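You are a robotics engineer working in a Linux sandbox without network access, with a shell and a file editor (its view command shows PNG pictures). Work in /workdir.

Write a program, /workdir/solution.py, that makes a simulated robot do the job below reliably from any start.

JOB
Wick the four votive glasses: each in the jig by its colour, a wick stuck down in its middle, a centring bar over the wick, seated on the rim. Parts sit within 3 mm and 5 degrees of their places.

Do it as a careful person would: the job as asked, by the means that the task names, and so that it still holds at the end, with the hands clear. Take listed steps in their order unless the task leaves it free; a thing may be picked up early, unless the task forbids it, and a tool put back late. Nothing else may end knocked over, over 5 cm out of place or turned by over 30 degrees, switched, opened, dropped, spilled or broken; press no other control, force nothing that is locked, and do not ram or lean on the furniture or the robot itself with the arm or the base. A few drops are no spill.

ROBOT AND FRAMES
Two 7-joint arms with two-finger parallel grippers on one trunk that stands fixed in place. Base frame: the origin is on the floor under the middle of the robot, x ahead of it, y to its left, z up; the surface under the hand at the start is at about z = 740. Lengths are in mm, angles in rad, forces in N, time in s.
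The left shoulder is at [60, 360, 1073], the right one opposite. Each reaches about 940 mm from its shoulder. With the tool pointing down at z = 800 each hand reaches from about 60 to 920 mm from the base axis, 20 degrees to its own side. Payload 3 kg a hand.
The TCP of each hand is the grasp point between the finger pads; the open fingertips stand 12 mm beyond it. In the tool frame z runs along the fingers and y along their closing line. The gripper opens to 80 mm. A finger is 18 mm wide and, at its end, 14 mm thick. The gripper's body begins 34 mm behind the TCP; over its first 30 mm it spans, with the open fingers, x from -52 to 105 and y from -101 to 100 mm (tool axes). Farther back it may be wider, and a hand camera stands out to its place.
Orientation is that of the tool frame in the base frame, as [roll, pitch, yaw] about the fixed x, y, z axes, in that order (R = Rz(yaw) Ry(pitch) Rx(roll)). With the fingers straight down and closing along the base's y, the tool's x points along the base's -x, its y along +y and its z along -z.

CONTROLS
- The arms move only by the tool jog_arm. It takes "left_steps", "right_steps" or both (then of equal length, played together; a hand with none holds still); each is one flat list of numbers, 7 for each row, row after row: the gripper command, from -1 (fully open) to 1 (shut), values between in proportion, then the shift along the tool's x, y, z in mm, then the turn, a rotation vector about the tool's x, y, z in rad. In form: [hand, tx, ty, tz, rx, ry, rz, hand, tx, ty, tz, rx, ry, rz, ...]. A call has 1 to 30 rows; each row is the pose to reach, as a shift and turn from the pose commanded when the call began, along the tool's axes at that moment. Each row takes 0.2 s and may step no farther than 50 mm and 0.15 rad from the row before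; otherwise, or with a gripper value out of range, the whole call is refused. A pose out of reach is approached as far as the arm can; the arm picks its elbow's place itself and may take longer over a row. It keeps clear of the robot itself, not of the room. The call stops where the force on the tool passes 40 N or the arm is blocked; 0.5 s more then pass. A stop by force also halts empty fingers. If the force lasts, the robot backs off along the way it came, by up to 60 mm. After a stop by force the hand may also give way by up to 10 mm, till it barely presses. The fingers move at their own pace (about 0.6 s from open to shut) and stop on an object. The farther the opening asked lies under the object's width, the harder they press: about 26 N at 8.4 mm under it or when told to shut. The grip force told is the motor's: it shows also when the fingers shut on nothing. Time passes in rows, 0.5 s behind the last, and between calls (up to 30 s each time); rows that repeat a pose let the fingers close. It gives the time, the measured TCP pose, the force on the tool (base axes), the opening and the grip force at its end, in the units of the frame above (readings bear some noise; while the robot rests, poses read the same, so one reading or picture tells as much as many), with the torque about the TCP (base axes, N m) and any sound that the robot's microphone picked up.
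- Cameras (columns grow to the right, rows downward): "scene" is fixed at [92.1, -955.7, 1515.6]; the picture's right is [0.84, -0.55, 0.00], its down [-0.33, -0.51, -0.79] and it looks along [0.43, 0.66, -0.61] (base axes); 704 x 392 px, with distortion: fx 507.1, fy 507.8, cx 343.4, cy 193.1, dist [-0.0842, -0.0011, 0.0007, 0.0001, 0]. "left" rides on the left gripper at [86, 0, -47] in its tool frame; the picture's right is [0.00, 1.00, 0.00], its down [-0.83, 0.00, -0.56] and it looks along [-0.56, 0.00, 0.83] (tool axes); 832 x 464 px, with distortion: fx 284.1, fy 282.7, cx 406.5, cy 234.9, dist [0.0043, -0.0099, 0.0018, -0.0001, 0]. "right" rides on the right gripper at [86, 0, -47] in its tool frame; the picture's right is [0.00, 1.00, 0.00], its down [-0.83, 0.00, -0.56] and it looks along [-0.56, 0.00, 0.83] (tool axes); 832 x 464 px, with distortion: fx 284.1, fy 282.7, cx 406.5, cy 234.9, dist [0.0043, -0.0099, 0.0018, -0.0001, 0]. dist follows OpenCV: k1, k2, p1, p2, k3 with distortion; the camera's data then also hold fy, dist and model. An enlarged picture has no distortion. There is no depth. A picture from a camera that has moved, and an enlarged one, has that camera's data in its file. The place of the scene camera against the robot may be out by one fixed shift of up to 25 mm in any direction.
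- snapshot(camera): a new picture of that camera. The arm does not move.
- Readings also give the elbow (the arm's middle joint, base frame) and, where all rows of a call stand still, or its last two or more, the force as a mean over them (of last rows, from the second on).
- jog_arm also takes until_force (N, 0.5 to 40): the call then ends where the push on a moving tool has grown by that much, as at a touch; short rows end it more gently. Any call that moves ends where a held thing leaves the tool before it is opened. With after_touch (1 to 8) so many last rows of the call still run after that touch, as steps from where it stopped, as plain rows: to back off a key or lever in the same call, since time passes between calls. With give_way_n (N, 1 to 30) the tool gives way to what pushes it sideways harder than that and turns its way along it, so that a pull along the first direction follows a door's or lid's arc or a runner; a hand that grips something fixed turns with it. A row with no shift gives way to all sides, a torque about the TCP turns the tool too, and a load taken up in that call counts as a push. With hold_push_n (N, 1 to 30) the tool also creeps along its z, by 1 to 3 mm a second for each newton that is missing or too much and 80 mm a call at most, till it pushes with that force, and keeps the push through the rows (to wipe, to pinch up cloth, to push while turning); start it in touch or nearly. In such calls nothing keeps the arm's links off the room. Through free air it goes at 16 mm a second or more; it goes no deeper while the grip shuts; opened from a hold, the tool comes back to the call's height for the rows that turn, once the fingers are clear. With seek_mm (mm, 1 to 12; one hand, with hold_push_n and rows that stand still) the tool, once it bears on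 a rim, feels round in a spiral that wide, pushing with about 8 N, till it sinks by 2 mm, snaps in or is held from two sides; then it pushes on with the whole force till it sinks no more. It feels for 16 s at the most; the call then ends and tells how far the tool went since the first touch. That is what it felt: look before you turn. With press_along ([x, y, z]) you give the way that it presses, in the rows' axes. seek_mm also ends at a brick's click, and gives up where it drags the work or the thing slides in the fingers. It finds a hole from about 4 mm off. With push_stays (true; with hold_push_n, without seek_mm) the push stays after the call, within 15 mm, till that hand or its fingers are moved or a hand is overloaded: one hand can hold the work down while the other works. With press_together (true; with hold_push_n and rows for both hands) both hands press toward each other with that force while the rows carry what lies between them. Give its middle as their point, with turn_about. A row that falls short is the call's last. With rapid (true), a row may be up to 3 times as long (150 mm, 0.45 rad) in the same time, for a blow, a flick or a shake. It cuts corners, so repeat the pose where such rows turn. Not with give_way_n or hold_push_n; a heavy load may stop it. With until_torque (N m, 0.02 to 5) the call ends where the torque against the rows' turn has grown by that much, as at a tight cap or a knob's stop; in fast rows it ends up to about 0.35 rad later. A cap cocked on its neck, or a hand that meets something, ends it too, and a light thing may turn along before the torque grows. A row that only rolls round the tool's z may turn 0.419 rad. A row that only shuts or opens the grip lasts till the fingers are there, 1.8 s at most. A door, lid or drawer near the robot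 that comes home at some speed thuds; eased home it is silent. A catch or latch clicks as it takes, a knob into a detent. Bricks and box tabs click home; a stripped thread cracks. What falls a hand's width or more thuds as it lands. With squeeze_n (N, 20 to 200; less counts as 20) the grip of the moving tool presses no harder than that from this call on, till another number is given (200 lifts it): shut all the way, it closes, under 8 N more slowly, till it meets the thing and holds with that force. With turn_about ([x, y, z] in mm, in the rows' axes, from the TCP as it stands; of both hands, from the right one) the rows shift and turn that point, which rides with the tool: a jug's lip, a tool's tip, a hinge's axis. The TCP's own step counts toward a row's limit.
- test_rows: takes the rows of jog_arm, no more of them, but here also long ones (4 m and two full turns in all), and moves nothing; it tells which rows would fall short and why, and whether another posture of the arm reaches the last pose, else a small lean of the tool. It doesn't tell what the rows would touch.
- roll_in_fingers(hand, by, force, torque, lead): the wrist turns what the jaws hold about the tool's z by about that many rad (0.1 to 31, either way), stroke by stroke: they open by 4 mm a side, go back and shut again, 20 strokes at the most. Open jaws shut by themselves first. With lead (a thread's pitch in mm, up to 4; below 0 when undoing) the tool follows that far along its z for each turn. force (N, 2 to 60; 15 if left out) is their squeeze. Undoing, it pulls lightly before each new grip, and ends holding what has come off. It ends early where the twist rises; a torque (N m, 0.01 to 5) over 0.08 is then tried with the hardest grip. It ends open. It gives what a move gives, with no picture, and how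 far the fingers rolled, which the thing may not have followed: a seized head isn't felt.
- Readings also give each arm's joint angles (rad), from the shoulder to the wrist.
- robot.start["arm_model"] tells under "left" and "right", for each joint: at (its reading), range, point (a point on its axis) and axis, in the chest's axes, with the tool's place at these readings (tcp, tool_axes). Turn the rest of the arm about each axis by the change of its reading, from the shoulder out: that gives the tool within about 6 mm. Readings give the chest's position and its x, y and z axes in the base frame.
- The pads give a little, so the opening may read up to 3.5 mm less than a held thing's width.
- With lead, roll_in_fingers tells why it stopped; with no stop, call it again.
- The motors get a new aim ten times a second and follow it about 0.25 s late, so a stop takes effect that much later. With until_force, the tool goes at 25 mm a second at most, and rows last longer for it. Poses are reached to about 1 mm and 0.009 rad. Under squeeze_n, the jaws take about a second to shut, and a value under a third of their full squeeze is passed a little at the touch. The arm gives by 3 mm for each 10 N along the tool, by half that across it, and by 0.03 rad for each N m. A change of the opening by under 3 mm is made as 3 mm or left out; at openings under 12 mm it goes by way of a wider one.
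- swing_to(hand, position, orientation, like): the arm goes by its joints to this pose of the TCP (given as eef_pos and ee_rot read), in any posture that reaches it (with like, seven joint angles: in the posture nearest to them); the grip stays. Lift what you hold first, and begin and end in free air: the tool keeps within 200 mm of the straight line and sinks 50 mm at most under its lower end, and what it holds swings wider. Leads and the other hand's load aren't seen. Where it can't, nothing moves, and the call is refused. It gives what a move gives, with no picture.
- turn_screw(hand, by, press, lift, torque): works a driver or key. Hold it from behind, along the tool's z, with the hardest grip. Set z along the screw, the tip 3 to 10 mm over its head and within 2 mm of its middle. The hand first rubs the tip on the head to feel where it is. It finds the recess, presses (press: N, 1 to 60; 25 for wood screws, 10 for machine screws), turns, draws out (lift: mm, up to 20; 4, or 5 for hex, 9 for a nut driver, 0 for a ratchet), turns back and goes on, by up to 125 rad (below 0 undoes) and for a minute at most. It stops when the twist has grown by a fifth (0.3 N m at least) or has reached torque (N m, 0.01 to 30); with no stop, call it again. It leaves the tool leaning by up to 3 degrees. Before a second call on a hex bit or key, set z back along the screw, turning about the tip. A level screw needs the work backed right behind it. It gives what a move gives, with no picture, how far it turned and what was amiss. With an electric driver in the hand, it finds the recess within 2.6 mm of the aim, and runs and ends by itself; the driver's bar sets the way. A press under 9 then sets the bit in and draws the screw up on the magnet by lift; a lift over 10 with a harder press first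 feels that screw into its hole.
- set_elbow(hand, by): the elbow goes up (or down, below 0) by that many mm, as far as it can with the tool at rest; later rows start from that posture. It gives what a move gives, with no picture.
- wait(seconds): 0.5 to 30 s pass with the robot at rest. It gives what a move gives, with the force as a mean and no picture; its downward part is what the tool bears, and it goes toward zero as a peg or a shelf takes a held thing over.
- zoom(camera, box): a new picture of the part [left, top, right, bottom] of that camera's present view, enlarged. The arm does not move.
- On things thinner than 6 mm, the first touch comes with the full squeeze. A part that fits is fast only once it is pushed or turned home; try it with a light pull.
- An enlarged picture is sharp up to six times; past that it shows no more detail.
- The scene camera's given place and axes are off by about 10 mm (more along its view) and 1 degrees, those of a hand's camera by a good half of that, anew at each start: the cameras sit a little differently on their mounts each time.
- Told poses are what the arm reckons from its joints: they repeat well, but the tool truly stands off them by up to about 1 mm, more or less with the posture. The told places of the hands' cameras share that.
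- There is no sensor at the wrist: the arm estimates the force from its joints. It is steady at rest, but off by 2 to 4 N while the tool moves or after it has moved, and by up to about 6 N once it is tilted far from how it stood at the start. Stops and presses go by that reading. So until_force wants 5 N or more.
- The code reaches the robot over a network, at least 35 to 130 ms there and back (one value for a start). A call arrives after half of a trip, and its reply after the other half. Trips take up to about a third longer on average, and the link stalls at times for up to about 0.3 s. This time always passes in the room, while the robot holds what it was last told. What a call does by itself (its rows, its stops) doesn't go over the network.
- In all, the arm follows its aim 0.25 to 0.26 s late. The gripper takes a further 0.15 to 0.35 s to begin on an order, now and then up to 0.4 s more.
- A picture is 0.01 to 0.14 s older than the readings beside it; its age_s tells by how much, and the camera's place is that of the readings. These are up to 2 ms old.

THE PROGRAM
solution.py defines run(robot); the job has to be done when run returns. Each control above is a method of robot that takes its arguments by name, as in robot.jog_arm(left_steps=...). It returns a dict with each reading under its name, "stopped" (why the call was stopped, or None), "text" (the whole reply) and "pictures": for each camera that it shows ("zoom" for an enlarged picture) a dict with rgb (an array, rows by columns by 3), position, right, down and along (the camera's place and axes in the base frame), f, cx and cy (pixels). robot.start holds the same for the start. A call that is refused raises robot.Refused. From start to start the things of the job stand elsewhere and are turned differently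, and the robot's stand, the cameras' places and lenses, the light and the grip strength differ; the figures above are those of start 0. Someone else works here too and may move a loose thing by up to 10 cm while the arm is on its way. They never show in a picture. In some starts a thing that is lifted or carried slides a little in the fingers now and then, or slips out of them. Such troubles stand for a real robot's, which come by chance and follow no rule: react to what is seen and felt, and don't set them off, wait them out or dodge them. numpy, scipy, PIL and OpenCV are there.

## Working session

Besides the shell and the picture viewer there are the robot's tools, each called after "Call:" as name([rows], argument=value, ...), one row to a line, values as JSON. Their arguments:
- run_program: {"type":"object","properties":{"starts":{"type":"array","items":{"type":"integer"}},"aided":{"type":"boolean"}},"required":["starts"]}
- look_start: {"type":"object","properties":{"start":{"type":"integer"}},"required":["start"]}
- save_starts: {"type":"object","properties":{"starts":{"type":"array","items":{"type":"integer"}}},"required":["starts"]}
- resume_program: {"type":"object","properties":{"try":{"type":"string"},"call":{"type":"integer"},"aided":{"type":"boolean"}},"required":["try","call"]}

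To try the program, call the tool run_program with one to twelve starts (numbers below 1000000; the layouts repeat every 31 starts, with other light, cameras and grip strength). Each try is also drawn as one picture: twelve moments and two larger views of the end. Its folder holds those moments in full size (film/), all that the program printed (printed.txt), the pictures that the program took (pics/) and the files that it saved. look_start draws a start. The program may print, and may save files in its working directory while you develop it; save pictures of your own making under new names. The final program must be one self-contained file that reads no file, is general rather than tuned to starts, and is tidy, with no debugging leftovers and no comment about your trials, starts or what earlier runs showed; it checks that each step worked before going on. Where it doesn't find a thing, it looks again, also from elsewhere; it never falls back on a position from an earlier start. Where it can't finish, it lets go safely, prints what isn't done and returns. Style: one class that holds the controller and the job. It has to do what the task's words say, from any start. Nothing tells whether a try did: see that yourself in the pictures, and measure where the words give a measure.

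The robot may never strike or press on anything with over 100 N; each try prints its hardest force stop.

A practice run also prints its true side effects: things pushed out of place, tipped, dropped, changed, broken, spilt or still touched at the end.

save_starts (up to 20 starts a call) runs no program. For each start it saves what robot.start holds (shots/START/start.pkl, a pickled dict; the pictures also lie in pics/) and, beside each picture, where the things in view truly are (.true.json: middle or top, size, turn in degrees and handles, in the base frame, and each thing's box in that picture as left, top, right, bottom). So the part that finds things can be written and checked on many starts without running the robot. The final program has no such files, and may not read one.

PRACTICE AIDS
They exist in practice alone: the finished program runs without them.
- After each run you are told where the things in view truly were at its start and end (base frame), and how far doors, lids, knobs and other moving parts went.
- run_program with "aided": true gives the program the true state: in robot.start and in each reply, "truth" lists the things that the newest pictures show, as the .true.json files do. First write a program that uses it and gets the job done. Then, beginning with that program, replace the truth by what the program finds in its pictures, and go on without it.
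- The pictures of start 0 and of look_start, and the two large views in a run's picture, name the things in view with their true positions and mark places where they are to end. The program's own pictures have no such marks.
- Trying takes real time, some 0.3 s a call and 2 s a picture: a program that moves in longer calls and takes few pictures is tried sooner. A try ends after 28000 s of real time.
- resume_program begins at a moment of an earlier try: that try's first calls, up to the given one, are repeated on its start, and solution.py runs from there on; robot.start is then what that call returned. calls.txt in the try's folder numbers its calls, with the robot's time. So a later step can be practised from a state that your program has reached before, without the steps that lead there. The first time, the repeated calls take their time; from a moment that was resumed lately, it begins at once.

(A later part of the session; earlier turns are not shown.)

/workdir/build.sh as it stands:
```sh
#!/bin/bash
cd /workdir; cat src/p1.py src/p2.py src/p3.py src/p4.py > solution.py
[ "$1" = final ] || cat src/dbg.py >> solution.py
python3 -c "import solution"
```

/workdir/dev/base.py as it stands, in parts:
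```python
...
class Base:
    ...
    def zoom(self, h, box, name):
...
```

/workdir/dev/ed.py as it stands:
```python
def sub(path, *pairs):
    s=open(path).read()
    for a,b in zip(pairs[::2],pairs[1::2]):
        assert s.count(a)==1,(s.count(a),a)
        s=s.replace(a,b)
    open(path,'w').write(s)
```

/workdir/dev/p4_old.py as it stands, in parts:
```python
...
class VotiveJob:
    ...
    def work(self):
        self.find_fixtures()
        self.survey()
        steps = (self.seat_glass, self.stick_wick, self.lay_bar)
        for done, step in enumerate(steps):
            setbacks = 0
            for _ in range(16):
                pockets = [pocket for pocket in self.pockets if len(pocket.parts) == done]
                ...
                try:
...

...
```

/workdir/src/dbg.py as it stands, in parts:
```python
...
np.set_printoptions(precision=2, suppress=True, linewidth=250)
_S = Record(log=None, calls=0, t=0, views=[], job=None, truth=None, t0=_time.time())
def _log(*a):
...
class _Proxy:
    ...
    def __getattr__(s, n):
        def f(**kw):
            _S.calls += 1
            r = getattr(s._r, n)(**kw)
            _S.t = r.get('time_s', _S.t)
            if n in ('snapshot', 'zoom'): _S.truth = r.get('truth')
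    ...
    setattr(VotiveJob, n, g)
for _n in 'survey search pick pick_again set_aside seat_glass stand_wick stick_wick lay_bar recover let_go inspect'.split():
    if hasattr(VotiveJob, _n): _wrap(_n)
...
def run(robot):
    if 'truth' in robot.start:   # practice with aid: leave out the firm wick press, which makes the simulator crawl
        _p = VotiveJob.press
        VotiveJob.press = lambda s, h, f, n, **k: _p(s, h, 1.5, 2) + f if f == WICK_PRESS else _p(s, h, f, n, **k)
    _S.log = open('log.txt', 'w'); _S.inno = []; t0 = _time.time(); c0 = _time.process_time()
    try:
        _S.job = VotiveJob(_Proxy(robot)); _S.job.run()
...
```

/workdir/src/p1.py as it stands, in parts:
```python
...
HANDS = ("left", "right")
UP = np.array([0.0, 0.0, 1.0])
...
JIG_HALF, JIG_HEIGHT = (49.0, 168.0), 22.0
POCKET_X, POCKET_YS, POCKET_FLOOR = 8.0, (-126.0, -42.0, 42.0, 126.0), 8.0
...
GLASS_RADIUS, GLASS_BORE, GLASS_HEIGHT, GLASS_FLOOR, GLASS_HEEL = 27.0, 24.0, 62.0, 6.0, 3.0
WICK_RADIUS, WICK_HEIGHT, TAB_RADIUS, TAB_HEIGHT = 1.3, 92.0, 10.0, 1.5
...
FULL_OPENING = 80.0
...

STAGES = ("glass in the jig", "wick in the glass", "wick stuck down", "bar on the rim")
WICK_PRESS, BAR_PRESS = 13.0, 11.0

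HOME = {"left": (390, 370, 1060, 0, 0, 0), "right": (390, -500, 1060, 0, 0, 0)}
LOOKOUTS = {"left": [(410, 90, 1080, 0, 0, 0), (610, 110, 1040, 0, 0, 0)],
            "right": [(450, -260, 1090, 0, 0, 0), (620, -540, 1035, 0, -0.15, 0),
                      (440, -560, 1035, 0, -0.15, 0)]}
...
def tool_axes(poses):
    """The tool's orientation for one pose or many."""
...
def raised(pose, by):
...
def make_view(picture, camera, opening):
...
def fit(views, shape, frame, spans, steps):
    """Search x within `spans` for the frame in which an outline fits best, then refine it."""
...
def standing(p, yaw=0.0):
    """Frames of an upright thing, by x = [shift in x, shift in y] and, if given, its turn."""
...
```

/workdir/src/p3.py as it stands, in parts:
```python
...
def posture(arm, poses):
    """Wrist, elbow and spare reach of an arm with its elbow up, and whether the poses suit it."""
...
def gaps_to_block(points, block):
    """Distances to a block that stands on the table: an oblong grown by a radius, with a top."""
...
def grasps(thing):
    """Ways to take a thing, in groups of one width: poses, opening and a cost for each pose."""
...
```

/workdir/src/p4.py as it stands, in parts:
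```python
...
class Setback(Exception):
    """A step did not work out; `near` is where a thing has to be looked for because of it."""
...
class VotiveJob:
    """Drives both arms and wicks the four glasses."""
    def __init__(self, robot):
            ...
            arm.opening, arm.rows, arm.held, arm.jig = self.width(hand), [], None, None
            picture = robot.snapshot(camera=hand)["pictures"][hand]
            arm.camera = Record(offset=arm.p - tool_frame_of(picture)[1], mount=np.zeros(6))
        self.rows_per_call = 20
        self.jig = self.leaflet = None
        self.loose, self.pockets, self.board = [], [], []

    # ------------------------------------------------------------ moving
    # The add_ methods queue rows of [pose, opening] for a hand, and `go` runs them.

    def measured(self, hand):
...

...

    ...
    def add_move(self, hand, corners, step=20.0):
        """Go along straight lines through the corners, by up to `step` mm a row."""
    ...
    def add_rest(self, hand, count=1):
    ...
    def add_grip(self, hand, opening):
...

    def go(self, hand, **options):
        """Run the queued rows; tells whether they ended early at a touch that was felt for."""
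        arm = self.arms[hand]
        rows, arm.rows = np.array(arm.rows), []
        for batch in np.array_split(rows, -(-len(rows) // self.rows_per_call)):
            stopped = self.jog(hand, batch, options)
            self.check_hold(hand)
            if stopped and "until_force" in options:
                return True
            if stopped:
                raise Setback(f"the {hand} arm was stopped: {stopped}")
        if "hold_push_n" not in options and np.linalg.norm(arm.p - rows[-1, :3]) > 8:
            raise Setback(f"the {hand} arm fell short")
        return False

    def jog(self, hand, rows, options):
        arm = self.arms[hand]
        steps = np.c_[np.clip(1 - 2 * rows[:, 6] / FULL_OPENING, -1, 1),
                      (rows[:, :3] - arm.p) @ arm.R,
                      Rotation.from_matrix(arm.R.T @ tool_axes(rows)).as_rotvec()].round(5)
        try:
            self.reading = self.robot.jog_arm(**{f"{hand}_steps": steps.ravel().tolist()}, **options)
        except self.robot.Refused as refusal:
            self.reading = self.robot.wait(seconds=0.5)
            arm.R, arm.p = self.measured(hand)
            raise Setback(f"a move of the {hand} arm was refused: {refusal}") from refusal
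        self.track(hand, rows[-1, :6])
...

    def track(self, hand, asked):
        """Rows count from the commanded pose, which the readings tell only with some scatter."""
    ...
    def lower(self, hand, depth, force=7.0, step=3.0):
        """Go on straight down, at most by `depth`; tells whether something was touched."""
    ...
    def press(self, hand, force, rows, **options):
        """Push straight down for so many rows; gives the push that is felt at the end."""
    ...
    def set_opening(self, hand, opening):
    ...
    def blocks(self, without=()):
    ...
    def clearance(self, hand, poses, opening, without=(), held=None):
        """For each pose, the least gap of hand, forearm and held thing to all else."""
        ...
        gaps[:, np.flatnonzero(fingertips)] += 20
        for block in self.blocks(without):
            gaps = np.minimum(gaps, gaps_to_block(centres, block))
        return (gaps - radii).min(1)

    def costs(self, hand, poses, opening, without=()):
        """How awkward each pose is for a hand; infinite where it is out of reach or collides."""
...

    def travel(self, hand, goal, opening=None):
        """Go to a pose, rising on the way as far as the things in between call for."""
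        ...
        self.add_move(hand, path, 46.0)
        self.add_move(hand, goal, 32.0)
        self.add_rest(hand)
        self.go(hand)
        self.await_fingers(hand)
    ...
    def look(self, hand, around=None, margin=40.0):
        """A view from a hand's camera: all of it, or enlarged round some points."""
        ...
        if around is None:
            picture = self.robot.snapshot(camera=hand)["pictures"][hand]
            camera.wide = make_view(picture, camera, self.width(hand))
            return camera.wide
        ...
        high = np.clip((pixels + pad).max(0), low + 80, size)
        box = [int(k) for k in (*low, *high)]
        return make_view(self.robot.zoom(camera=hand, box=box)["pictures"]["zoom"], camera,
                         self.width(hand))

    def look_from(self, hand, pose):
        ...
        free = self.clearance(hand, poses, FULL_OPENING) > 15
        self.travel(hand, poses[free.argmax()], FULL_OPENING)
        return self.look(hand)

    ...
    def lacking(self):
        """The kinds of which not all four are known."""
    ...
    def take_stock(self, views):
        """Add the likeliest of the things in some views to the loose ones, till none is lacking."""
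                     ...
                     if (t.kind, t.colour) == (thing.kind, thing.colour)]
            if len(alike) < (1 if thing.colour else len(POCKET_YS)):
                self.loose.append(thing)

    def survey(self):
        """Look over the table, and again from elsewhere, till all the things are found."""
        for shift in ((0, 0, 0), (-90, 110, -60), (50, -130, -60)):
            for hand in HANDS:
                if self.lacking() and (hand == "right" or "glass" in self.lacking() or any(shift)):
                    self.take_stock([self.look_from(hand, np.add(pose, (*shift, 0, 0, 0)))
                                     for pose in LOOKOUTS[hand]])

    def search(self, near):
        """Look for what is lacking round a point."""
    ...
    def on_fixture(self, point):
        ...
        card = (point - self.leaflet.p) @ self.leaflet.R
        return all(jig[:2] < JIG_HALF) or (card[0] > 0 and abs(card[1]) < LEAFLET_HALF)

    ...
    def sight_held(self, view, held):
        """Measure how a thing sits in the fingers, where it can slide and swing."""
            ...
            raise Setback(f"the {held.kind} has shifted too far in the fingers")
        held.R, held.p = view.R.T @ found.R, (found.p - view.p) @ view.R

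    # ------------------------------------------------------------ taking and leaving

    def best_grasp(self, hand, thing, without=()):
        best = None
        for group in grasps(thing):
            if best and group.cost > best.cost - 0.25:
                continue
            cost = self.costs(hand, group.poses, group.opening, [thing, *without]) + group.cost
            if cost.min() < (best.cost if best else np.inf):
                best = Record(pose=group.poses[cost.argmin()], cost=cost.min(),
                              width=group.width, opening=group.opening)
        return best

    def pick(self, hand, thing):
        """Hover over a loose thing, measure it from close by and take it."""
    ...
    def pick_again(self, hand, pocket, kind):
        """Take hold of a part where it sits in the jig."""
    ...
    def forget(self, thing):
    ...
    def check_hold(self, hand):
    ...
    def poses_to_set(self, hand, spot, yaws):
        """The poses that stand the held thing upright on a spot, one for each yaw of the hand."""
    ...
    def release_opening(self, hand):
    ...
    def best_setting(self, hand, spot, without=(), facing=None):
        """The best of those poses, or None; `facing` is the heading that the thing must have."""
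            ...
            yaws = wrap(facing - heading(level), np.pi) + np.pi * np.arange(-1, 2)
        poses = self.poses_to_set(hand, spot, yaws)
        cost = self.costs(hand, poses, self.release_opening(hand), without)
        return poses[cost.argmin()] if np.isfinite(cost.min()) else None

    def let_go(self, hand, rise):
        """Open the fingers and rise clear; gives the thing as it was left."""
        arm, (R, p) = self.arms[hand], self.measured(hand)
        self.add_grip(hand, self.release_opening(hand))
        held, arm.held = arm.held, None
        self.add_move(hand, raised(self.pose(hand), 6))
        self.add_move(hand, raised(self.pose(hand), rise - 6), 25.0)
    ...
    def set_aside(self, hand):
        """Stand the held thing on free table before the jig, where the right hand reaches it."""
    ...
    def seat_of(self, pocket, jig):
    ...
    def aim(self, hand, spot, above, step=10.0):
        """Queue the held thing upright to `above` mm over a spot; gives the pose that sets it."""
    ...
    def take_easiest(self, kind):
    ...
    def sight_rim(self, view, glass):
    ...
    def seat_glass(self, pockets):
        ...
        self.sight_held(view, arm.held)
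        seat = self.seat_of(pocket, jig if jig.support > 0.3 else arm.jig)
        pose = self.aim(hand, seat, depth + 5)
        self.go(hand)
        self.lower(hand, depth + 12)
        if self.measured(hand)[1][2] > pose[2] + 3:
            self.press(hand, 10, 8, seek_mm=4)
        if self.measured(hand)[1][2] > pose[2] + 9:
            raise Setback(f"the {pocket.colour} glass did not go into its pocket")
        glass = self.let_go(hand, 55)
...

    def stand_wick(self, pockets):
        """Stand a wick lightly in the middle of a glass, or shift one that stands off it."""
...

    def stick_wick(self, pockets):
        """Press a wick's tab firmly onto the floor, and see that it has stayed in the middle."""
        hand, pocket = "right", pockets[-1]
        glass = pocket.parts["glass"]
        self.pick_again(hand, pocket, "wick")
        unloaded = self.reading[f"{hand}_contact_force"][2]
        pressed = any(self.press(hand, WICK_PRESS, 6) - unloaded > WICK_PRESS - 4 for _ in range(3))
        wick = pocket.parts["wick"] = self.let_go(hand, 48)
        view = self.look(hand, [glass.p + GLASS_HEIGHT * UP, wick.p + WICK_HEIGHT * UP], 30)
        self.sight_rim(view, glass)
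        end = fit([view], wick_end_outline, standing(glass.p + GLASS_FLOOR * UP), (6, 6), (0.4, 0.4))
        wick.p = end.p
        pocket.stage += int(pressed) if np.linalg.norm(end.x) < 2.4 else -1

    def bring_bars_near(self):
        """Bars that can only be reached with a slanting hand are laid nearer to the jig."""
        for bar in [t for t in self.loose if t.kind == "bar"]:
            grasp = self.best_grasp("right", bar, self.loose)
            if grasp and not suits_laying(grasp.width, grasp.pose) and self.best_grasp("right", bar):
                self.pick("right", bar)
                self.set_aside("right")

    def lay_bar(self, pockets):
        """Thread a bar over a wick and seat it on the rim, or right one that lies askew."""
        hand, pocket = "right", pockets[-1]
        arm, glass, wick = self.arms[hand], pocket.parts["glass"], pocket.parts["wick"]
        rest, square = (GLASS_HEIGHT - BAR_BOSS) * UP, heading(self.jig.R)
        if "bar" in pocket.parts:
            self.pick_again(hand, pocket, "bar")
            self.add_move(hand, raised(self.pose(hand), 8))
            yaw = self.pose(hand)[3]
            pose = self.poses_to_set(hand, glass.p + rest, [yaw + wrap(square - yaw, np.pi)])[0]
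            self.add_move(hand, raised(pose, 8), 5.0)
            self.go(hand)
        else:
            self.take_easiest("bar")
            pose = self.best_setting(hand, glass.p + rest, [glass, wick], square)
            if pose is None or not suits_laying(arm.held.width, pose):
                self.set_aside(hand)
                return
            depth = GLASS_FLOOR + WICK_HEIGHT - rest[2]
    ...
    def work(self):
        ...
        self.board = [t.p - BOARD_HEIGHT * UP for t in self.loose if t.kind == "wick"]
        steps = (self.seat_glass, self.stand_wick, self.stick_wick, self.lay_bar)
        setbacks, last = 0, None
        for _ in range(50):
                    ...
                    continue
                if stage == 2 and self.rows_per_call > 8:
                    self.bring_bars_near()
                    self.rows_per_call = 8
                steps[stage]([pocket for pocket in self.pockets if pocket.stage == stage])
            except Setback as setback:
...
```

```bash
cd /workdir; ls runs/012_start1 runs/013_start6; for d in runs/013* runs/014* runs/015*; do echo == $d; cat $d/printed.txt | cut -c1-140 | head -50; done; head -c 600 runs/012_start1/log.txt
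```

```text
runs/012_start1:
calls.txt
dbg.pkl
film
film.png
log.txt
pics
printed.txt
solution.py

runs/013_start6:
calls.txt
film
film.png
pics
printed.txt
solution.py
== runs/013_start6
J 1 0 227.4 [618.7, -126.9, 834.2] [1.1, 0.0, 0.5] None real 1.9
  [('glass', 620, -127, 779, 0), (' wick', 620, -127, 800, 0)]
J 1 -6 228.9 [618.4, -126.5, 840.3] [0.8, -1.3, -0.7] None real 2.8
  [('glass', 620, -127, 779, 0), (' wick', 619, -127, 806, 0)]
J 1 6 230.4 [619.3, -125.9, 834.1] [-0.3, -0.3, 1.0] None real 3.2
  [('glass', 620, -127, 779, 0), (' wick', 620, -126, 800, 0)]
J 0.6 0 231.9 [619.3, -126.0, 834.1] [-0.3, -0.3, 0.8] None real 2.7
J 0.6 -45 233.5 [618.9, -125.9, 879.8] [0.4, -0.6, -2.3] None real 2.7
  [('glass', 620, -127, 779, 0), (' wick', 620, -126, 800, 0)]
235.2 real 1.8
236.8 real 1.6
238.4 real 1.6
240.0 real 1.5
241.6 real 1.5
243.2 real 1.4
== runs/014_start6
J 0.625 0 227.8 [618.6, -126.9, 834.2] [1.1, 0.0, 0.5] None real 14.3
J 0.625 -45 229.6 [619.2, -125.6, 879.5] [-1.5, -2.4, -1.6] None real 28.2
  [('glass', 620, -127, 779, 0), (' wick', 620, -127, 800, 0)]
231.3 real 26.2
232.9 real 27.7
234.5 real 27.2
236.1 real 29.5
237.7 real 33.7
239.3 real 33.6
240.9 real 30.1
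242.5 real 34.6
J 0.625 45 244.1 [619.1, -126.5, 834.2] [1.1, 0.0, 1.1] None real 28.9
J 1 0 245.5 [619.1, -126.5, 834.2] [1.1, 0.1, 1.1] None real 10.2
J 1 -6 246.9 [619.0, -126.3, 840.3] [0.5, 0.4, -2.5] None real 3.2
  [('glass', 620, -127, 779, 0), (' wick', 619, -127, 806, 0)]
248.6 real 2.8
250.2 real 3.2
251.8 real 2.9
== runs/015_start6
open 227.8 [618.6, -126.9, 834.2] [1.1, 0.0, 0.5] real 15.5
side 229.4 [614.9, -114.7, 834.6] [-0.2, -3.1, -0.8] real 15.2
  [('glass', 620, -127, 779, 0), (' wick', 618, -123, 801, 6)]
back 230.9 [618.8, -126.2, 834.4] [-0.5, -1.0, -0.9] real 13.5
  [('glass', 620, -127, 779, 0), (' wick', 620, -127, 800, 0)]
after side push wait real 17.7
press 238.5 [619.7, -126.1, 834.2] [-1.1, -3.1, 12.5] real 5.7
open 240.3 [619.7, -126.2, 834.1] [1.2, -1.2, -1.2] real 19.1
f12 ease0 wait real 21.4
  [('glass', 620, -127, 779, 0), (' wick', 619, -127, 800, 0)]
press 248.8 [619.9, -126.5, 833.0] [-1.8, -1.9, 10.4] real 5.4
ease 250.0 [619.9, -126.6, 833.0] [0.1, -1.2, 0.4] real 2.9
open 251.3 [619.9, -126.6, 833.0] [0.0, -1.1, 0.1] real 17.0
f12 ease1 wait real 27.2
  [('glass', 620, -127, 779, 0), (' wick', 620, -128, 800, 0)]
press 258.7 [620.5, -126.3, 833.2] [-3.2, -1.2, 10.4] real 5.7
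ease 259.9 [620.0, -126.9, 835.9] [-0.7, -1.4, -0.5] real 2.7
open 261.2 [620.1, -127.0, 835.8] [-0.5, -1.4, -0.6] real 22.4
f12 ease1.5 wait real 21.0
  [('glass', 620, -127, 779, 0), (' wick', 619, -128, 800, 0)]
press 269.8 [620.9, -125.5, 832.6] [-1.7, -2.3, 19.1] real 5.1
ease 271.0 [620.1, -126.9, 832.6] [2.2, 0.2, 0.8] real 3.0
open 272.4 [620.1, -126.9, 832.6] [2.2, -0.1, 0.2] real 17.9
f20 ease1 wait real 25.6
  [('glass', 620, -127, 779, 0), (' wick', 618, -128, 800, 0)]
[3 2s]   jog left 7  [390.0, 370.4, 1059.8] F [3.0, -0.5, -1.9] w 79.9 0.0 q [ 0.06 -0.69 -0.09  2.73 -0.06  1.1   0.02]
[4 4s]   jog right 7  [449.4, -260.2, 1089.9] F [2.7, 0.3, -0.9] w 79.9 0.0 q [ 0.2  -0.46  0.04  2.49  0.02  1.11  0.23]
[5 4s] calib [4] [ 0.08  0.18 11.84] [-0.43 -0.22 -0.16] jig [ 606.06 -200.72  740.  ] -0.37 sup 0.86
[6 8s]   jog right 10  [587.1, -206.0, 909.7] F [0.5, 0.3, -1.3] w 79.9 0.1 q [ 0.15  0.24  0.13  2.22 -0.05  0.69  1.19]
[8 10s]   jog right 11  [558.2, -214.8, 880.8] F [0.8, -2.2, -2.6] w 79.9 0.1 q [ 0.02  0.23  0.26  2.33 -0.1   0.58  0.07]
[10 13s] 
```

```bash
cd /workdir; for d in runs/011_start0 runs/012_start1 runs/012_start20; do echo == $d; ls -l --time-style=+%s $d/pics/*.png | awk '{print $6, $7}' | sed 's#runs/.*/pics/##' | awk 'NR==1{t=$1} {printf "%s:%d ", substr($2,1,3), $1-t}'; echo; done
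```

```text
== runs/011_start0
000:0 000:0 000:0 001:0 002:0 005:0 008:0 010:0 013:0 017:0 019:0 022:0 024:0 027:0 029:0 033:0 036:0 038:0 042:0 050:0 056:0 061:0 069:0 075:0 081:0 086:0 089:0 094:0 096:0 098:0 103:0 110:0 116:0 122:0 129:0 135:0 140:0 147:0 160:0 163:0 167:0 169:0 171:0 175:0 181:0 194:0 196:0 200:0 202:0 205:0 208:0 215:0 227:0 229:0 234:0 236:0 238:0 241:0 248:0 260:0 262:0 266:0 268:0 271:0 
== runs/012_start1
000:0 000:0 000:0 001:0 002:0 005:0 008:0 010:0 013:0 017:0 019:0 022:0 024:0 027:0 029:0 033:0 036:0 038:0 042:0 050:0 058:0 065:0 073:0 079:0 085:0 092:0 098:0 104:0 120:0 127:0 132:0 137:0 144:0 154:0 157:0 164:0 174:0 177:0 184:0 194:0 197:0 203:0 213:0 
== runs/012_start20
000:0 000:0 000:0 001:0 002:0 005:0 008:0 010:0 013:0 017:0 019:0 022:0 024:0 027:0 029:0 033:0 036:0 038:0 042:0 050:0 056:0 062:0 079:0 087:0 093:0 098:0 105:0 111:0 117:0 124:0 130:0 136:0 143:0 153:0 156:0 163:0 173:0 177:0 183:0 193:0 196:0 203:0 213:0 216:0 223:0 229:0 232:0 239:0 244:0 247:0 254:0 259:0 263:0 269:0 279:0 281:0 285:0 287:0 289:0 
```

```bash
cd /workdir; for d in runs/011_start0 runs/012_start*; do echo == $d; cat $d/printed.txt | cut -c1-260 | head; tail -3 $d/calls.txt; done; grep -n -B6 -A8 -i "broke" runs/012_start*/log.txt runs/011*/log.txt | cut -c1-220 | head -60
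```

```text
== runs/011_start0
Looking again: a glass is no longer where it was seen.
Looking again: the wick did not come down on the floor of the glass.
Looking again: the wick did not come down on the floor of the glass.
Looking again: the wick did not come down on the floor of the glass.
Looking again: the wick did not come down on the floor of the glass.
Not done at the yellow pocket: wick, bar.
Not done at the blue pocket: wick, bar.
Not done at the pink pocket: wick, bar.
Not done at the green pocket: wick, bar.
231 424.0 s jog_arm
232 424.1 s snapshot
233 431.7 s jog_arm
== runs/012_start1
Giving up: the controller broke the call off; the robot may have moved.
Traceback (most recent call last):
  File "solution.py", line 1287, in run
    _S.job = VotiveJob(_Proxy(robot)); _S.job.run()
                                       ~~~~~~~~~~^^
  File "solution.py", line 1202, in run
180 326.9 s jog_arm
181 327.0 s zoom
182 335.2 s jog_arm
== runs/012_start20
Looking again: the bar has shifted too far in the fingers.
Giving up: the controller broke the call off; the robot may have moved.
Traceback (most recent call last):
  File "solution.py", line 1287, in run
    _S.job = VotiveJob(_Proxy(robot)); _S.job.run()
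                                       ~~~~~~~~~~^^
248 428.3 s jog_arm
249 428.4 s snapshot
250 439.5 s jog_arm
== runs/012_start26
Giving up: the controller broke the call off; the robot may have moved.
Traceback (most recent call last):
  File "solution.py", line 1287, in run
    _S.job = VotiveJob(_Proxy(robot)); _S.job.run()
                                       ~~~~~~~~~~^^
  File "solution.py", line 1202, in run
192 334.1 s jog_arm
193 334.2 s zoom
194 342.4 s jog_arm
== runs/012_start6
Giving up: the controller broke the call off; the robot may have moved.
Traceback (most recent call last):
  File "solution.py", line 1287, in run
    _S.job = VotiveJob(_Proxy(robot)); _S.job.run()
                                       ~~~~~~~~~~^^
  File "solution.py", line 1202, in run
178 316.8 s jog_arm
179 316.9 s zoom
180 324.7 s jog_arm
```

```bash
cd /workdir; for d in runs/012_start*; do echo == $d; tail -12 $d/printed.txt | cut -c1-200 | tail -5;  grep -v "^ \|^Trace" $d/log.txt | tail -8 | cut -c1-200; done
```

```text
== runs/012_start1
    self.move(hand, np.vstack([path, goal]), 24.0 if arm.held else 40.0)
    ~~~~~~~~~^^^^^^^^^^^^^^^^^^^^^^^^^^^^^^^^^^^^^^^^^^^^^^^^^^^^^^^^^^^
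  File "solution.py", line 722, in move
    raise Setback(f"the {hand} arm fell short")
<run_path>.Setback: the right arm fell short
[181 327s]  fit stick_wick tab x [ 0.38 -0.5 ] p [ 621.37 -329.46  754.  ] tilt 0.0 yaw 0.0 sup 0.97 ERR [0.37 0.54 0.  ] truetilt 0
[181 327s] > lay_bar [yellow blue pink green]
[181 327s] > pick right bar[ 642.72 -613.44  740.  ]
[183 335s]   jog right 12  [352.5, -439.3, 873.9] F [-0.1, 0.3, -2.4] w 14.9 0.1 q [ 0.26 -0.37 -0.71  3.03 -1.19  0.41  1.68] MSG right hand out of reach, approached as far as the arm can: row 10 (ro
[183 335s] Traceback (most recent call last):
<run_path>.Setback: the right arm fell short

[183 335s] END 8 real 5817 cpu 19
== runs/012_start20
    self.move(hand, np.vstack([path, goal]), 24.0 if arm.held else 40.0)
    ~~~~~~~~~^^^^^^^^^^^^^^^^^^^^^^^^^^^^^^^^^^^^^^^^^^^^^^^^^^^^^^^^^^^
  File "solution.py", line 722, in move
    raise Setback(f"the {hand} arm fell short")
<run_path>.Setback: the right arm fell short
[249 428s] found bar[459.4  -93.03 740.  ]2.47
[249 428s] > lay_bar [yellow]
[249 428s] > pick right bar[459.4  -93.03 740.  ]
[251 440s]   jog right 5  [388.7, -437.9, 1036.3] F [0.0, 0.5, 0.7] w 80.1 0.1 q [-0.43 -0.65  0.2   2.77  0.14  1.   -0.41]
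[251 440s] Traceback (most recent call last):
<run_path>.Setback: the right arm fell short

[251 440s] END 11 real 7601 cpu 34
== runs/012_start26
    self.move(hand, np.vstack([path, goal]), 24.0 if arm.held else 40.0)
    ~~~~~~~~~^^^^^^^^^^^^^^^^^^^^^^^^^^^^^^^^^^^^^^^^^^^^^^^^^^^^^^^^^^^
  File "solution.py", line 722, in move
    raise Setback(f"the {hand} arm fell short")
<run_path>.Setback: the right arm fell short
[193 334s]  fit sight bar x [ 0.25 -0.03  0.  ] p [ 620.13 -261.25  806.  ] tilt 0.0 yaw -0.4 sup 0.79 ERR [ 0.13 -0.25  0.  ] truetilt 0 dyaw -0.4
[193 334s] > lay_bar [yellow blue]
[193 334s] > pick right bar[ 729.98 -667.7   740.  ]
[195 342s]   jog right 12  [507.0, -424.5, 984.5] F [-0.3, 0.9, -1.3] w 29.6 0.0 q [-0.07 -0.16 -0.07  2.5  -0.01  0.81  1.5 ]
[195 342s] Traceback (most recent call last):
<run_path>.Setback: the right arm fell short

[195 342s] END 10 real 7862 cpu 23
== runs/012_start6
    self.move(hand, np.vstack([path, goal]), 24.0 if arm.held else 40.0)
    ~~~~~~~~~^^^^^^^^^^^^^^^^^^^^^^^^^^^^^^^^^^^^^^^^^^^^^^^^^^^^^^^^^^^
  File "solution.py", line 722, in move
    raise Setback(f"the {hand} arm fell short")
<run_path>.Setback: the right arm fell short
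[179 317s]  fit stick_wick tab x [-0.57  0.14] p [ 618.18 -378.25  754.  ] tilt 0.0 yaw 0.0 sup 0.98 ERR [-0.82  0.75  0.  ] truetilt 0
[179 317s] > lay_bar [yellow blue pink green]
[179 317s] > pick right bar[ 478.41 -720.41  740.  ]
[181 325s]   jog right 12  [216.3, -959.7, 889.7] F [-0.3, -0.3, 0.5] w 14.6 0.0 q [-1.58  0.48  0.22  1.9   0.25  0.85 -1.94]
[181 325s] Traceback (most recent call last):
<run_path>.Setback: the right arm fell short

[181 325s] END 8 real 5502 cpu 19
```

```bash
cd /workdir; cp src/p4.py dev/p4_v2.py; cat > /tmp/e1.py <<'EOF'
import sys; sys.path.insert(0,'dev')
from ed import sub
sub('src/p1.py',
'''STAGES = ("glass in the jig", "wick in the glass", "wick stuck down", "bar on the rim")
WICK_PRESS, BAR_PRESS = 13.0, 11.0
''','''STAGES = ("glass in the jig", "wick stuck down", "bar on the rim")
WICK_PRESS, BAR_PRESS = 13.0, 11.0
ROWS_PER_CALL = 9
''')
s=open('src/p4.py').read()
def between(a,b):
    i=s.index(a); j=s.index(b,i); return s[i:j]
sub('src/p4.py',
'''            picture = robot.snapshot(camera=hand)["pictures"][hand]
''','''            picture = self.ask("snapshot", camera=hand)["pictures"][hand]
''',
'''        self.rows_per_call = 20
''','',
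'''    # ------------------------------------------------------------ moving
''','''    def ask(self, control, **arguments):
        """Call a control that moves nothing, again if the call is broken off."""
        for _ in range(4):
            try:
                return getattr(self.robot, control)(**arguments)
            except self.robot.Refused:
                continue
        raise Setback(f"the robot does not answer to {control}")

    # ------------------------------------------------------------ moving
''',
between('    def go(self, hand','    def track('),
'''    def go(self, hand, **options):
        """Run the queued rows; tells whether they ended early at a touch that was felt for."""
        arm = self.arms[hand]
        rows, arm.rows = np.array(arm.rows), []
        for batch in np.array_split(rows, -(-len(rows) // ROWS_PER_CALL)):
            self.jog(hand, batch, options)
            self.check_hold(hand)
            stopped, short = self.reading["stopped"], np.linalg.norm(arm.p - batch[-1, :3])
            if options and (stopped or short > 3):
                return True
            if stopped or short > 8:
                raise Setback(f"the {hand} arm did not get there ({stopped or 'it fell short'})")
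        return False

    def jog(self, hand, rows, options):
        arm = self.arms[hand]
        steps = np.c_[np.clip(1 - 2 * rows[:, 6] / FULL_OPENING, -1, 1),
                      (rows[:, :3] - arm.p) @ arm.R,
                      Rotation.from_matrix(arm.R.T @ tool_axes(rows)).as_rotvec()].round(5)
        try:
            self.reading = self.robot.jog_arm(**{f"{hand}_steps": steps.ravel().tolist()}, **options)
        except self.robot.Refused:
            self.reading = self.ask("wait", seconds=0.5)
        self.track(hand, rows[-1, :6])

''',
between('    def costs(self','    def travel('),
'''    def handiest(self, hand, poses, opening, without=(), limit=np.inf):
        """The least awkward of the poses that are in reach and clear, with its cost, or None."""
        arm, stance = self.arms[hand], posture(self.arms[hand], poses)
        twist = np.abs(stance.roll - 0.4 * np.mean(arm.roll_range))
        cost = np.abs(poses[:, 4:]) @ (3, 6) + 0.25 * twist + 0.04 * np.maximum(18 - stance.spare, 0)
        waiting, best, count = np.argsort(cost), None, 8
        while len(waiting := waiting[stance.possible[waiting] & (cost[waiting] < limit)]):
            tried, waiting, count = waiting[:count], waiting[count:], 3 * count
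            gaps = self.clearance(hand, poses[tried], opening, without)
            total = cost[tried] + np.where(gaps < 1.5, np.inf, 0.1 * np.maximum(10 - gaps, 0))
            if total.min() < limit:
                limit = total.min()
                best = Record(pose=poses[tried[total.argmin()]], cost=limit)
        return best

''',
'''    def travel(self, hand, goal, opening=None):''','''    def travel(self, hand, goal, opening=None, rest=1):''',
'''        self.add_move(hand, goal, 32.0)
        self.add_rest(hand)
''','''        self.add_move(hand, goal, 32.0)
        self.add_rest(hand, rest)
''',
'''        for block in self.blocks(without):
            gaps = np.minimum(gaps, gaps_to_block(centres, block))
        return (gaps - radii).min(1)
''','''        for block in self.blocks(without):
            low = centres[..., 2] - radii < block.top + 25
            gaps[low] = np.minimum(gaps[low], gaps_to_block(centres[low], block))
        return (gaps - radii).min(1)
''',
'''            picture = self.robot.snapshot(camera=hand)["pictures"][hand]
''','''            picture = self.ask("snapshot", camera=hand)["pictures"][hand]
''',
'''        box = [int(k) for k in (*low, *high)]
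        return make_view(self.robot.zoom(camera=hand, box=box)["pictures"]["zoom"], camera,
                         self.width(hand))
''','''        reply = self.ask("zoom", camera=hand, box=[int(k) for k in (*low, *high)])
        return make_view(reply["pictures"]["zoom"], camera, self.width(hand))
''',
'''        self.travel(hand, poses[free.argmax()], FULL_OPENING)
''','''        self.travel(hand, poses[free.argmax()], FULL_OPENING, rest=5)
''',
'''            if len(alike) < (1 if thing.colour else len(POCKET_YS)):
''','''            if thing.merit > 0.55 and len(alike) < (1 if thing.colour else len(POCKET_YS)):
''',
between('    def survey(self','    def search('),
'''    def survey(self):
        """Look over the table, and again from elsewhere, till all the things are found."""
        for shift in ((0, 0, 0), (-90, 110, -60), (50, -130, -60)):
            if self.lacking():
                hands = HANDS if "glass" in self.lacking() or any(shift) else ["right"]
                self.take_stock([self.look_from(hand, np.add(pose, (*shift, 0, 0, 0)))
                                 for hand in hands for pose in LOOKOUTS[hand]])

''',
'''        return all(jig[:2] < JIG_HALF) or''','''        return all(jig[:2] - 8 < JIG_HALF) or''',
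'''        held.R, held.p = view.R.T @ found.R, (found.p - view.p) @ view.R
''','''        R, p = view.R.T @ found.R, (found.p - view.p) @ view.R
        if held.kind != "glass" or np.linalg.norm(p - held.p) > 1.3:
            held.R, held.p = R, p
''',
between('    def best_grasp(self','    def pick(self'),
'''    def best_grasp(self, hand, thing, without=()):
        best = None
        for group in grasps(thing):
            limit = best.cost - group.cost if best else np.inf
            if limit > 0.25 and (found := self.handiest(hand, group.poses, group.opening,
                                                        [thing, *without], limit)):
                best = Record(pose=found.pose, cost=found.cost + group.cost,
                              width=group.width, opening=group.opening)
        return best

''',
'''        poses = self.poses_to_set(hand, spot, yaws)
        cost = self.costs(hand, poses, self.release_opening(hand), without)
        return poses[cost.argmin()] if np.isfinite(cost.min()) else None
''','''        best = self.handiest(hand, self.poses_to_set(hand, spot, yaws),
                             self.release_opening(hand), without)
        return best.pose if best else None
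''',
'''        self.add_grip(hand, self.release_opening(hand))
        held, arm.held = arm.held, None
''','''        opening, held, arm.held = self.release_opening(hand), arm.held, None
        self.set_opening(hand, opening)
''',
'''        seat = self.seat_of(pocket, jig if jig.support > 0.3 else arm.jig)
''','''        if jig.support > 0.3 and np.linalg.norm(jig.x) > 1.5:
            seat = self.seat_of(pocket, jig)
''',
between('    def stand_wick(self','    def bring_bars_near('),
'''    def stick_wick(self, pockets):
        """Press a wick's tab onto the middle of a glass's floor, or shift one that is off it."""
        hand, pocket = "right", pockets[-1]
        arm, glass = self.arms[hand], pocket.parts["glass"]
        floor, depth = GLASS_FLOOR * UP, GLASS_HEIGHT - GLASS_FLOOR
        if "wick" in pocket.parts:
            self.pick_again(hand, pocket, "wick")
            self.add_move(hand, raised(self.pose(hand), 8))
            self.aim(hand, glass.p + floor, 8)
        else:
            self.take_easiest("wick")
            pose = self.best_setting(hand, glass.p + floor, [glass])
            if pose is None:
                self.set_aside(hand)
                return
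            self.travel(hand, raised(pose, depth + 20))
            view = self.look(hand, [glass.p + GLASS_HEIGHT * UP, arm.p - 35 * UP], 34)
            if not self.sight_rim(view, glass):
                raise Setback(f"the {pocket.colour} glass is not in its pocket")
            self.sight_held(view, arm.held)
            pose = self.aim(hand, glass.p + floor, depth + 12)
            self.add_move(hand, raised(pose, 12), 12.0)
        self.go(hand)
        self.set_wick_down(hand, pocket)

    def set_wick_down(self, hand, pocket):
        glass = pocket.parts["glass"]
        unloaded = self.reading[f"{hand}_contact_force"][2]
        if not self.lower(hand, 24, 5.5):
            raise Setback("the wick did not come down on the floor of the glass")
        pressed = any(self.press(hand, WICK_PRESS, 7) - unloaded > WICK_PRESS - 4 for _ in range(3))
        wick = pocket.parts["wick"] = self.let_go(hand, 48)
        view = self.look(hand, [glass.p + GLASS_HEIGHT * UP, wick.p + WICK_HEIGHT * UP], 30)
        self.sight_rim(view, glass)
        end = fit([view], wick_end_outline, standing(glass.p + GLASS_FLOOR * UP), (14, 14), (0.5, 0.5))
        if end.support < 0.5:
            self.forget(wick)
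            raise Setback(f"no wick stands in the {pocket.colour} glass", glass.p)
        wick.p = end.p
        pocket.stage += bool(pressed and np.linalg.norm(end.x) < 2.4)

''',
'''        steps = (self.seat_glass, self.stand_wick, self.stick_wick, self.lay_bar)
''','''        steps = (self.seat_glass, self.stick_wick, self.lay_bar)
''',
'''                if stage == 2 and self.rows_per_call > 8:
                    self.bring_bars_near()
                    self.rows_per_call = 8
''','''                if all(pocket.stage == 1 for pocket in self.pockets):
                    self.bring_bars_near()
''')
sub('src/dbg.py',
'''stand_wick stick_wick lay_bar''','''stick_wick lay_bar''',
'''            _S.calls += 1
''','''            _S.calls += 1
            if _time.time() - _S.t0 > _S.limit: raise KeyboardInterrupt('real-time guard')
''',
'''t0=_time.time())''','''t0=_time.time(), limit=1e9)''',
'''    if 'truth' in robot.start:   # practice with aid: leave out the firm wick press, which makes the simulator crawl
        _p = VotiveJob.press
        VotiveJob.press = lambda s, h, f, n, **k: _p(s, h, 1.5, 2) + f if f == WICK_PRESS else _p(s, h, f, n, **k)
''','''    if 'truth' in robot.start:   # dry practice with aid: wicks go back to the board, since a wick in a glass makes the simulator crawl
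        _S.limit = 2400
        _pick, _bg = VotiveJob.pick, VotiveJob.best_grasp
        def pick(s, h, t):
            _pick(s, h, t); _S.origin = t.p.copy(); _S.oyaw = s.pose(h)[3]
        def down(s, h, pocket):
            s.add_move(h, raised(s.pose(h), 66), 14.0); s.go(h)
            s.travel(h, raised(s.poses_to_set(h, _S.origin, [_S.oyaw])[0], 30))
            s.add_move(h, raised(s.pose(h), -18)); s.go(h)
            s.lower(h, 12, 5.5)
            t = s.let_go(h, 48); t.used = True; s.loose.append(t)
            pocket.parts['wick'] = Record(kind='ghost', colour=None, R=np.eye(3), p=pocket.parts['glass'].p + GLASS_FLOOR * UP)
            pocket.stage += 1
        VotiveJob.pick, VotiveJob.set_wick_down = pick, down
        VotiveJob.best_grasp = lambda s, h, t, *a: None if getattr(t, 'used', 0) else _bg(s, h, t, *a)
''',
'''c0 = _time.process_time()
''','''c0 = _time.process_time(); _log('clock', _time.strftime('%H:%M:%S'))
''')
EOF
python3 /tmp/e1.py && ./build.sh && cat dev/t_plan.py | head -40
```

```text
import sys; sys.path.insert(0,'.')
for k in '1234': exec(open(f'src/p{k}.py').read())
import pickle,json,time
np.set_printoptions(precision=2,suppress=True,linewidth=200)
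def mk(s):
    d=pickle.load(open(f'shots/{s}/start.pkl','rb'))
    job=VotiveJob(Record(start=d,snapshot=lambda camera:d))
    cam=job.arms['right'].camera; v=make_view(d['pictures']['right'],cam,80); cam.table=table_colour(v)
    job.jig=calibrate([(v,find_jig(v))]); job.leaflet=find_leaflet([v],job.jig)
    T={(t['name'],tuple(t['centre'])):t for c in ('scene','left','right') for t in json.load(open(f'shots/{s}/pics/000_{c}.true.json'))['things']}
    for t in T.values():
        k=t['name'].split()[-1]
        if k in('glass','wick','bar'): job.loose.append(Record(kind=k,colour=t['name'].split()[0] if k=='glass' else None,R=turn(UP,np.radians(t['yaw'])),p=np.r_[t['centre'][:2],t['foot_top_z'][0]]))
    return job
if __name__=='__main__':
  for s in range(31):
    job=mk(s); o=[]
    for kind in ('glass','wick','bar'):
        h='left' if kind=='glass' else 'right'
        for t in sorted([t for t in job.loose if t.kind==kind],key=lambda t:t.p[0]):
            t0=time.time(); g=job.best_grasp(h,t)
            if g is None: o.append(f'{kind}{t.p[:2]} NONE')
            elif g.cost>1.3: o.append(f'{kind} w{g.width:.0f} y{np.degrees(g.pose[3]):.0f} l{np.degrees(g.pose[4]):.0f} t{np.degrees(g.pose[5]):.0f} {time.time()-t0:.1f}s sp{posture(job.arms[h],g.pose[None]).spare[0]:.0f} c{job.clearance(h,g.pose[None],g.opening,[t])[0]:.0f}')
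            job.loose=[x for x in job.loose if x is not t]
        job.pockets=[Record(y=y,stage=0,parts={k:Record(kind=k,R=np.eye(3),p=job.jig.p+(8,y,z)) for k,z in (('glass',8),('wick',14))}) for y in POCKET_YS]
    if o: print(s,*o,sep=' | ')
```

```bash
cd /workdir; cat > /tmp/e2.py <<'EOF'
import sys; sys.path.insert(0,'dev')
from ed import sub
sub('src/p4.py',
'''        if self.measured(hand)[1][2] > pose[2] + 3:
            self.press(hand, 10, 8, seek_mm=4)
        if self.measured(hand)[1][2] > pose[2] + 9:
''','''        for _ in range(2):
            if self.measured(hand)[1][2] > pose[2] + 3.5:
                self.press(hand, 10, 8, seek_mm=4)
        if self.measured(hand)[1][2] > pose[2] + 9:
''')
EOF
python3 /tmp/e2.py && ./build.sh && python3 dev/t_plan.py | cut -c1-200
```

```text
5 | glass w54 y-50 l22 t0 0.0s sp24 c10
6 | bar w72 y-21 l22 t0 0.0s sp19 c19
7 | bar w18 y-16 l28 t0 0.0s sp9 c11
8 | bar w18 y78 l0 t-8 0.0s sp14 c20
12 | bar w18 y13 l28 t0 0.0s sp10 c11
14 | bar w18 y83 l0 t-12 0.0s sp12 c20
15 | bar w72 y-1 l25 t0 0.0s sp5 c14
16 | glass w54 y-40 l28 t0 0.0s sp15 c24
19 | bar w18 y-70 l12 t12 0.0s sp3 c20
24 | bar w72 y-43 l28 t0 0.0s sp3 c10 | bar w18 y56 l0 t-8 0.0s sp8 c20
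26 | bar w72 y141 l-40 t0 0.0s sp3 c17
27 | glass w54 y-30 l35 t0 0.0s sp4 c9
29 | bar w18 y-77 l0 t8 0.0s sp15 c20
```

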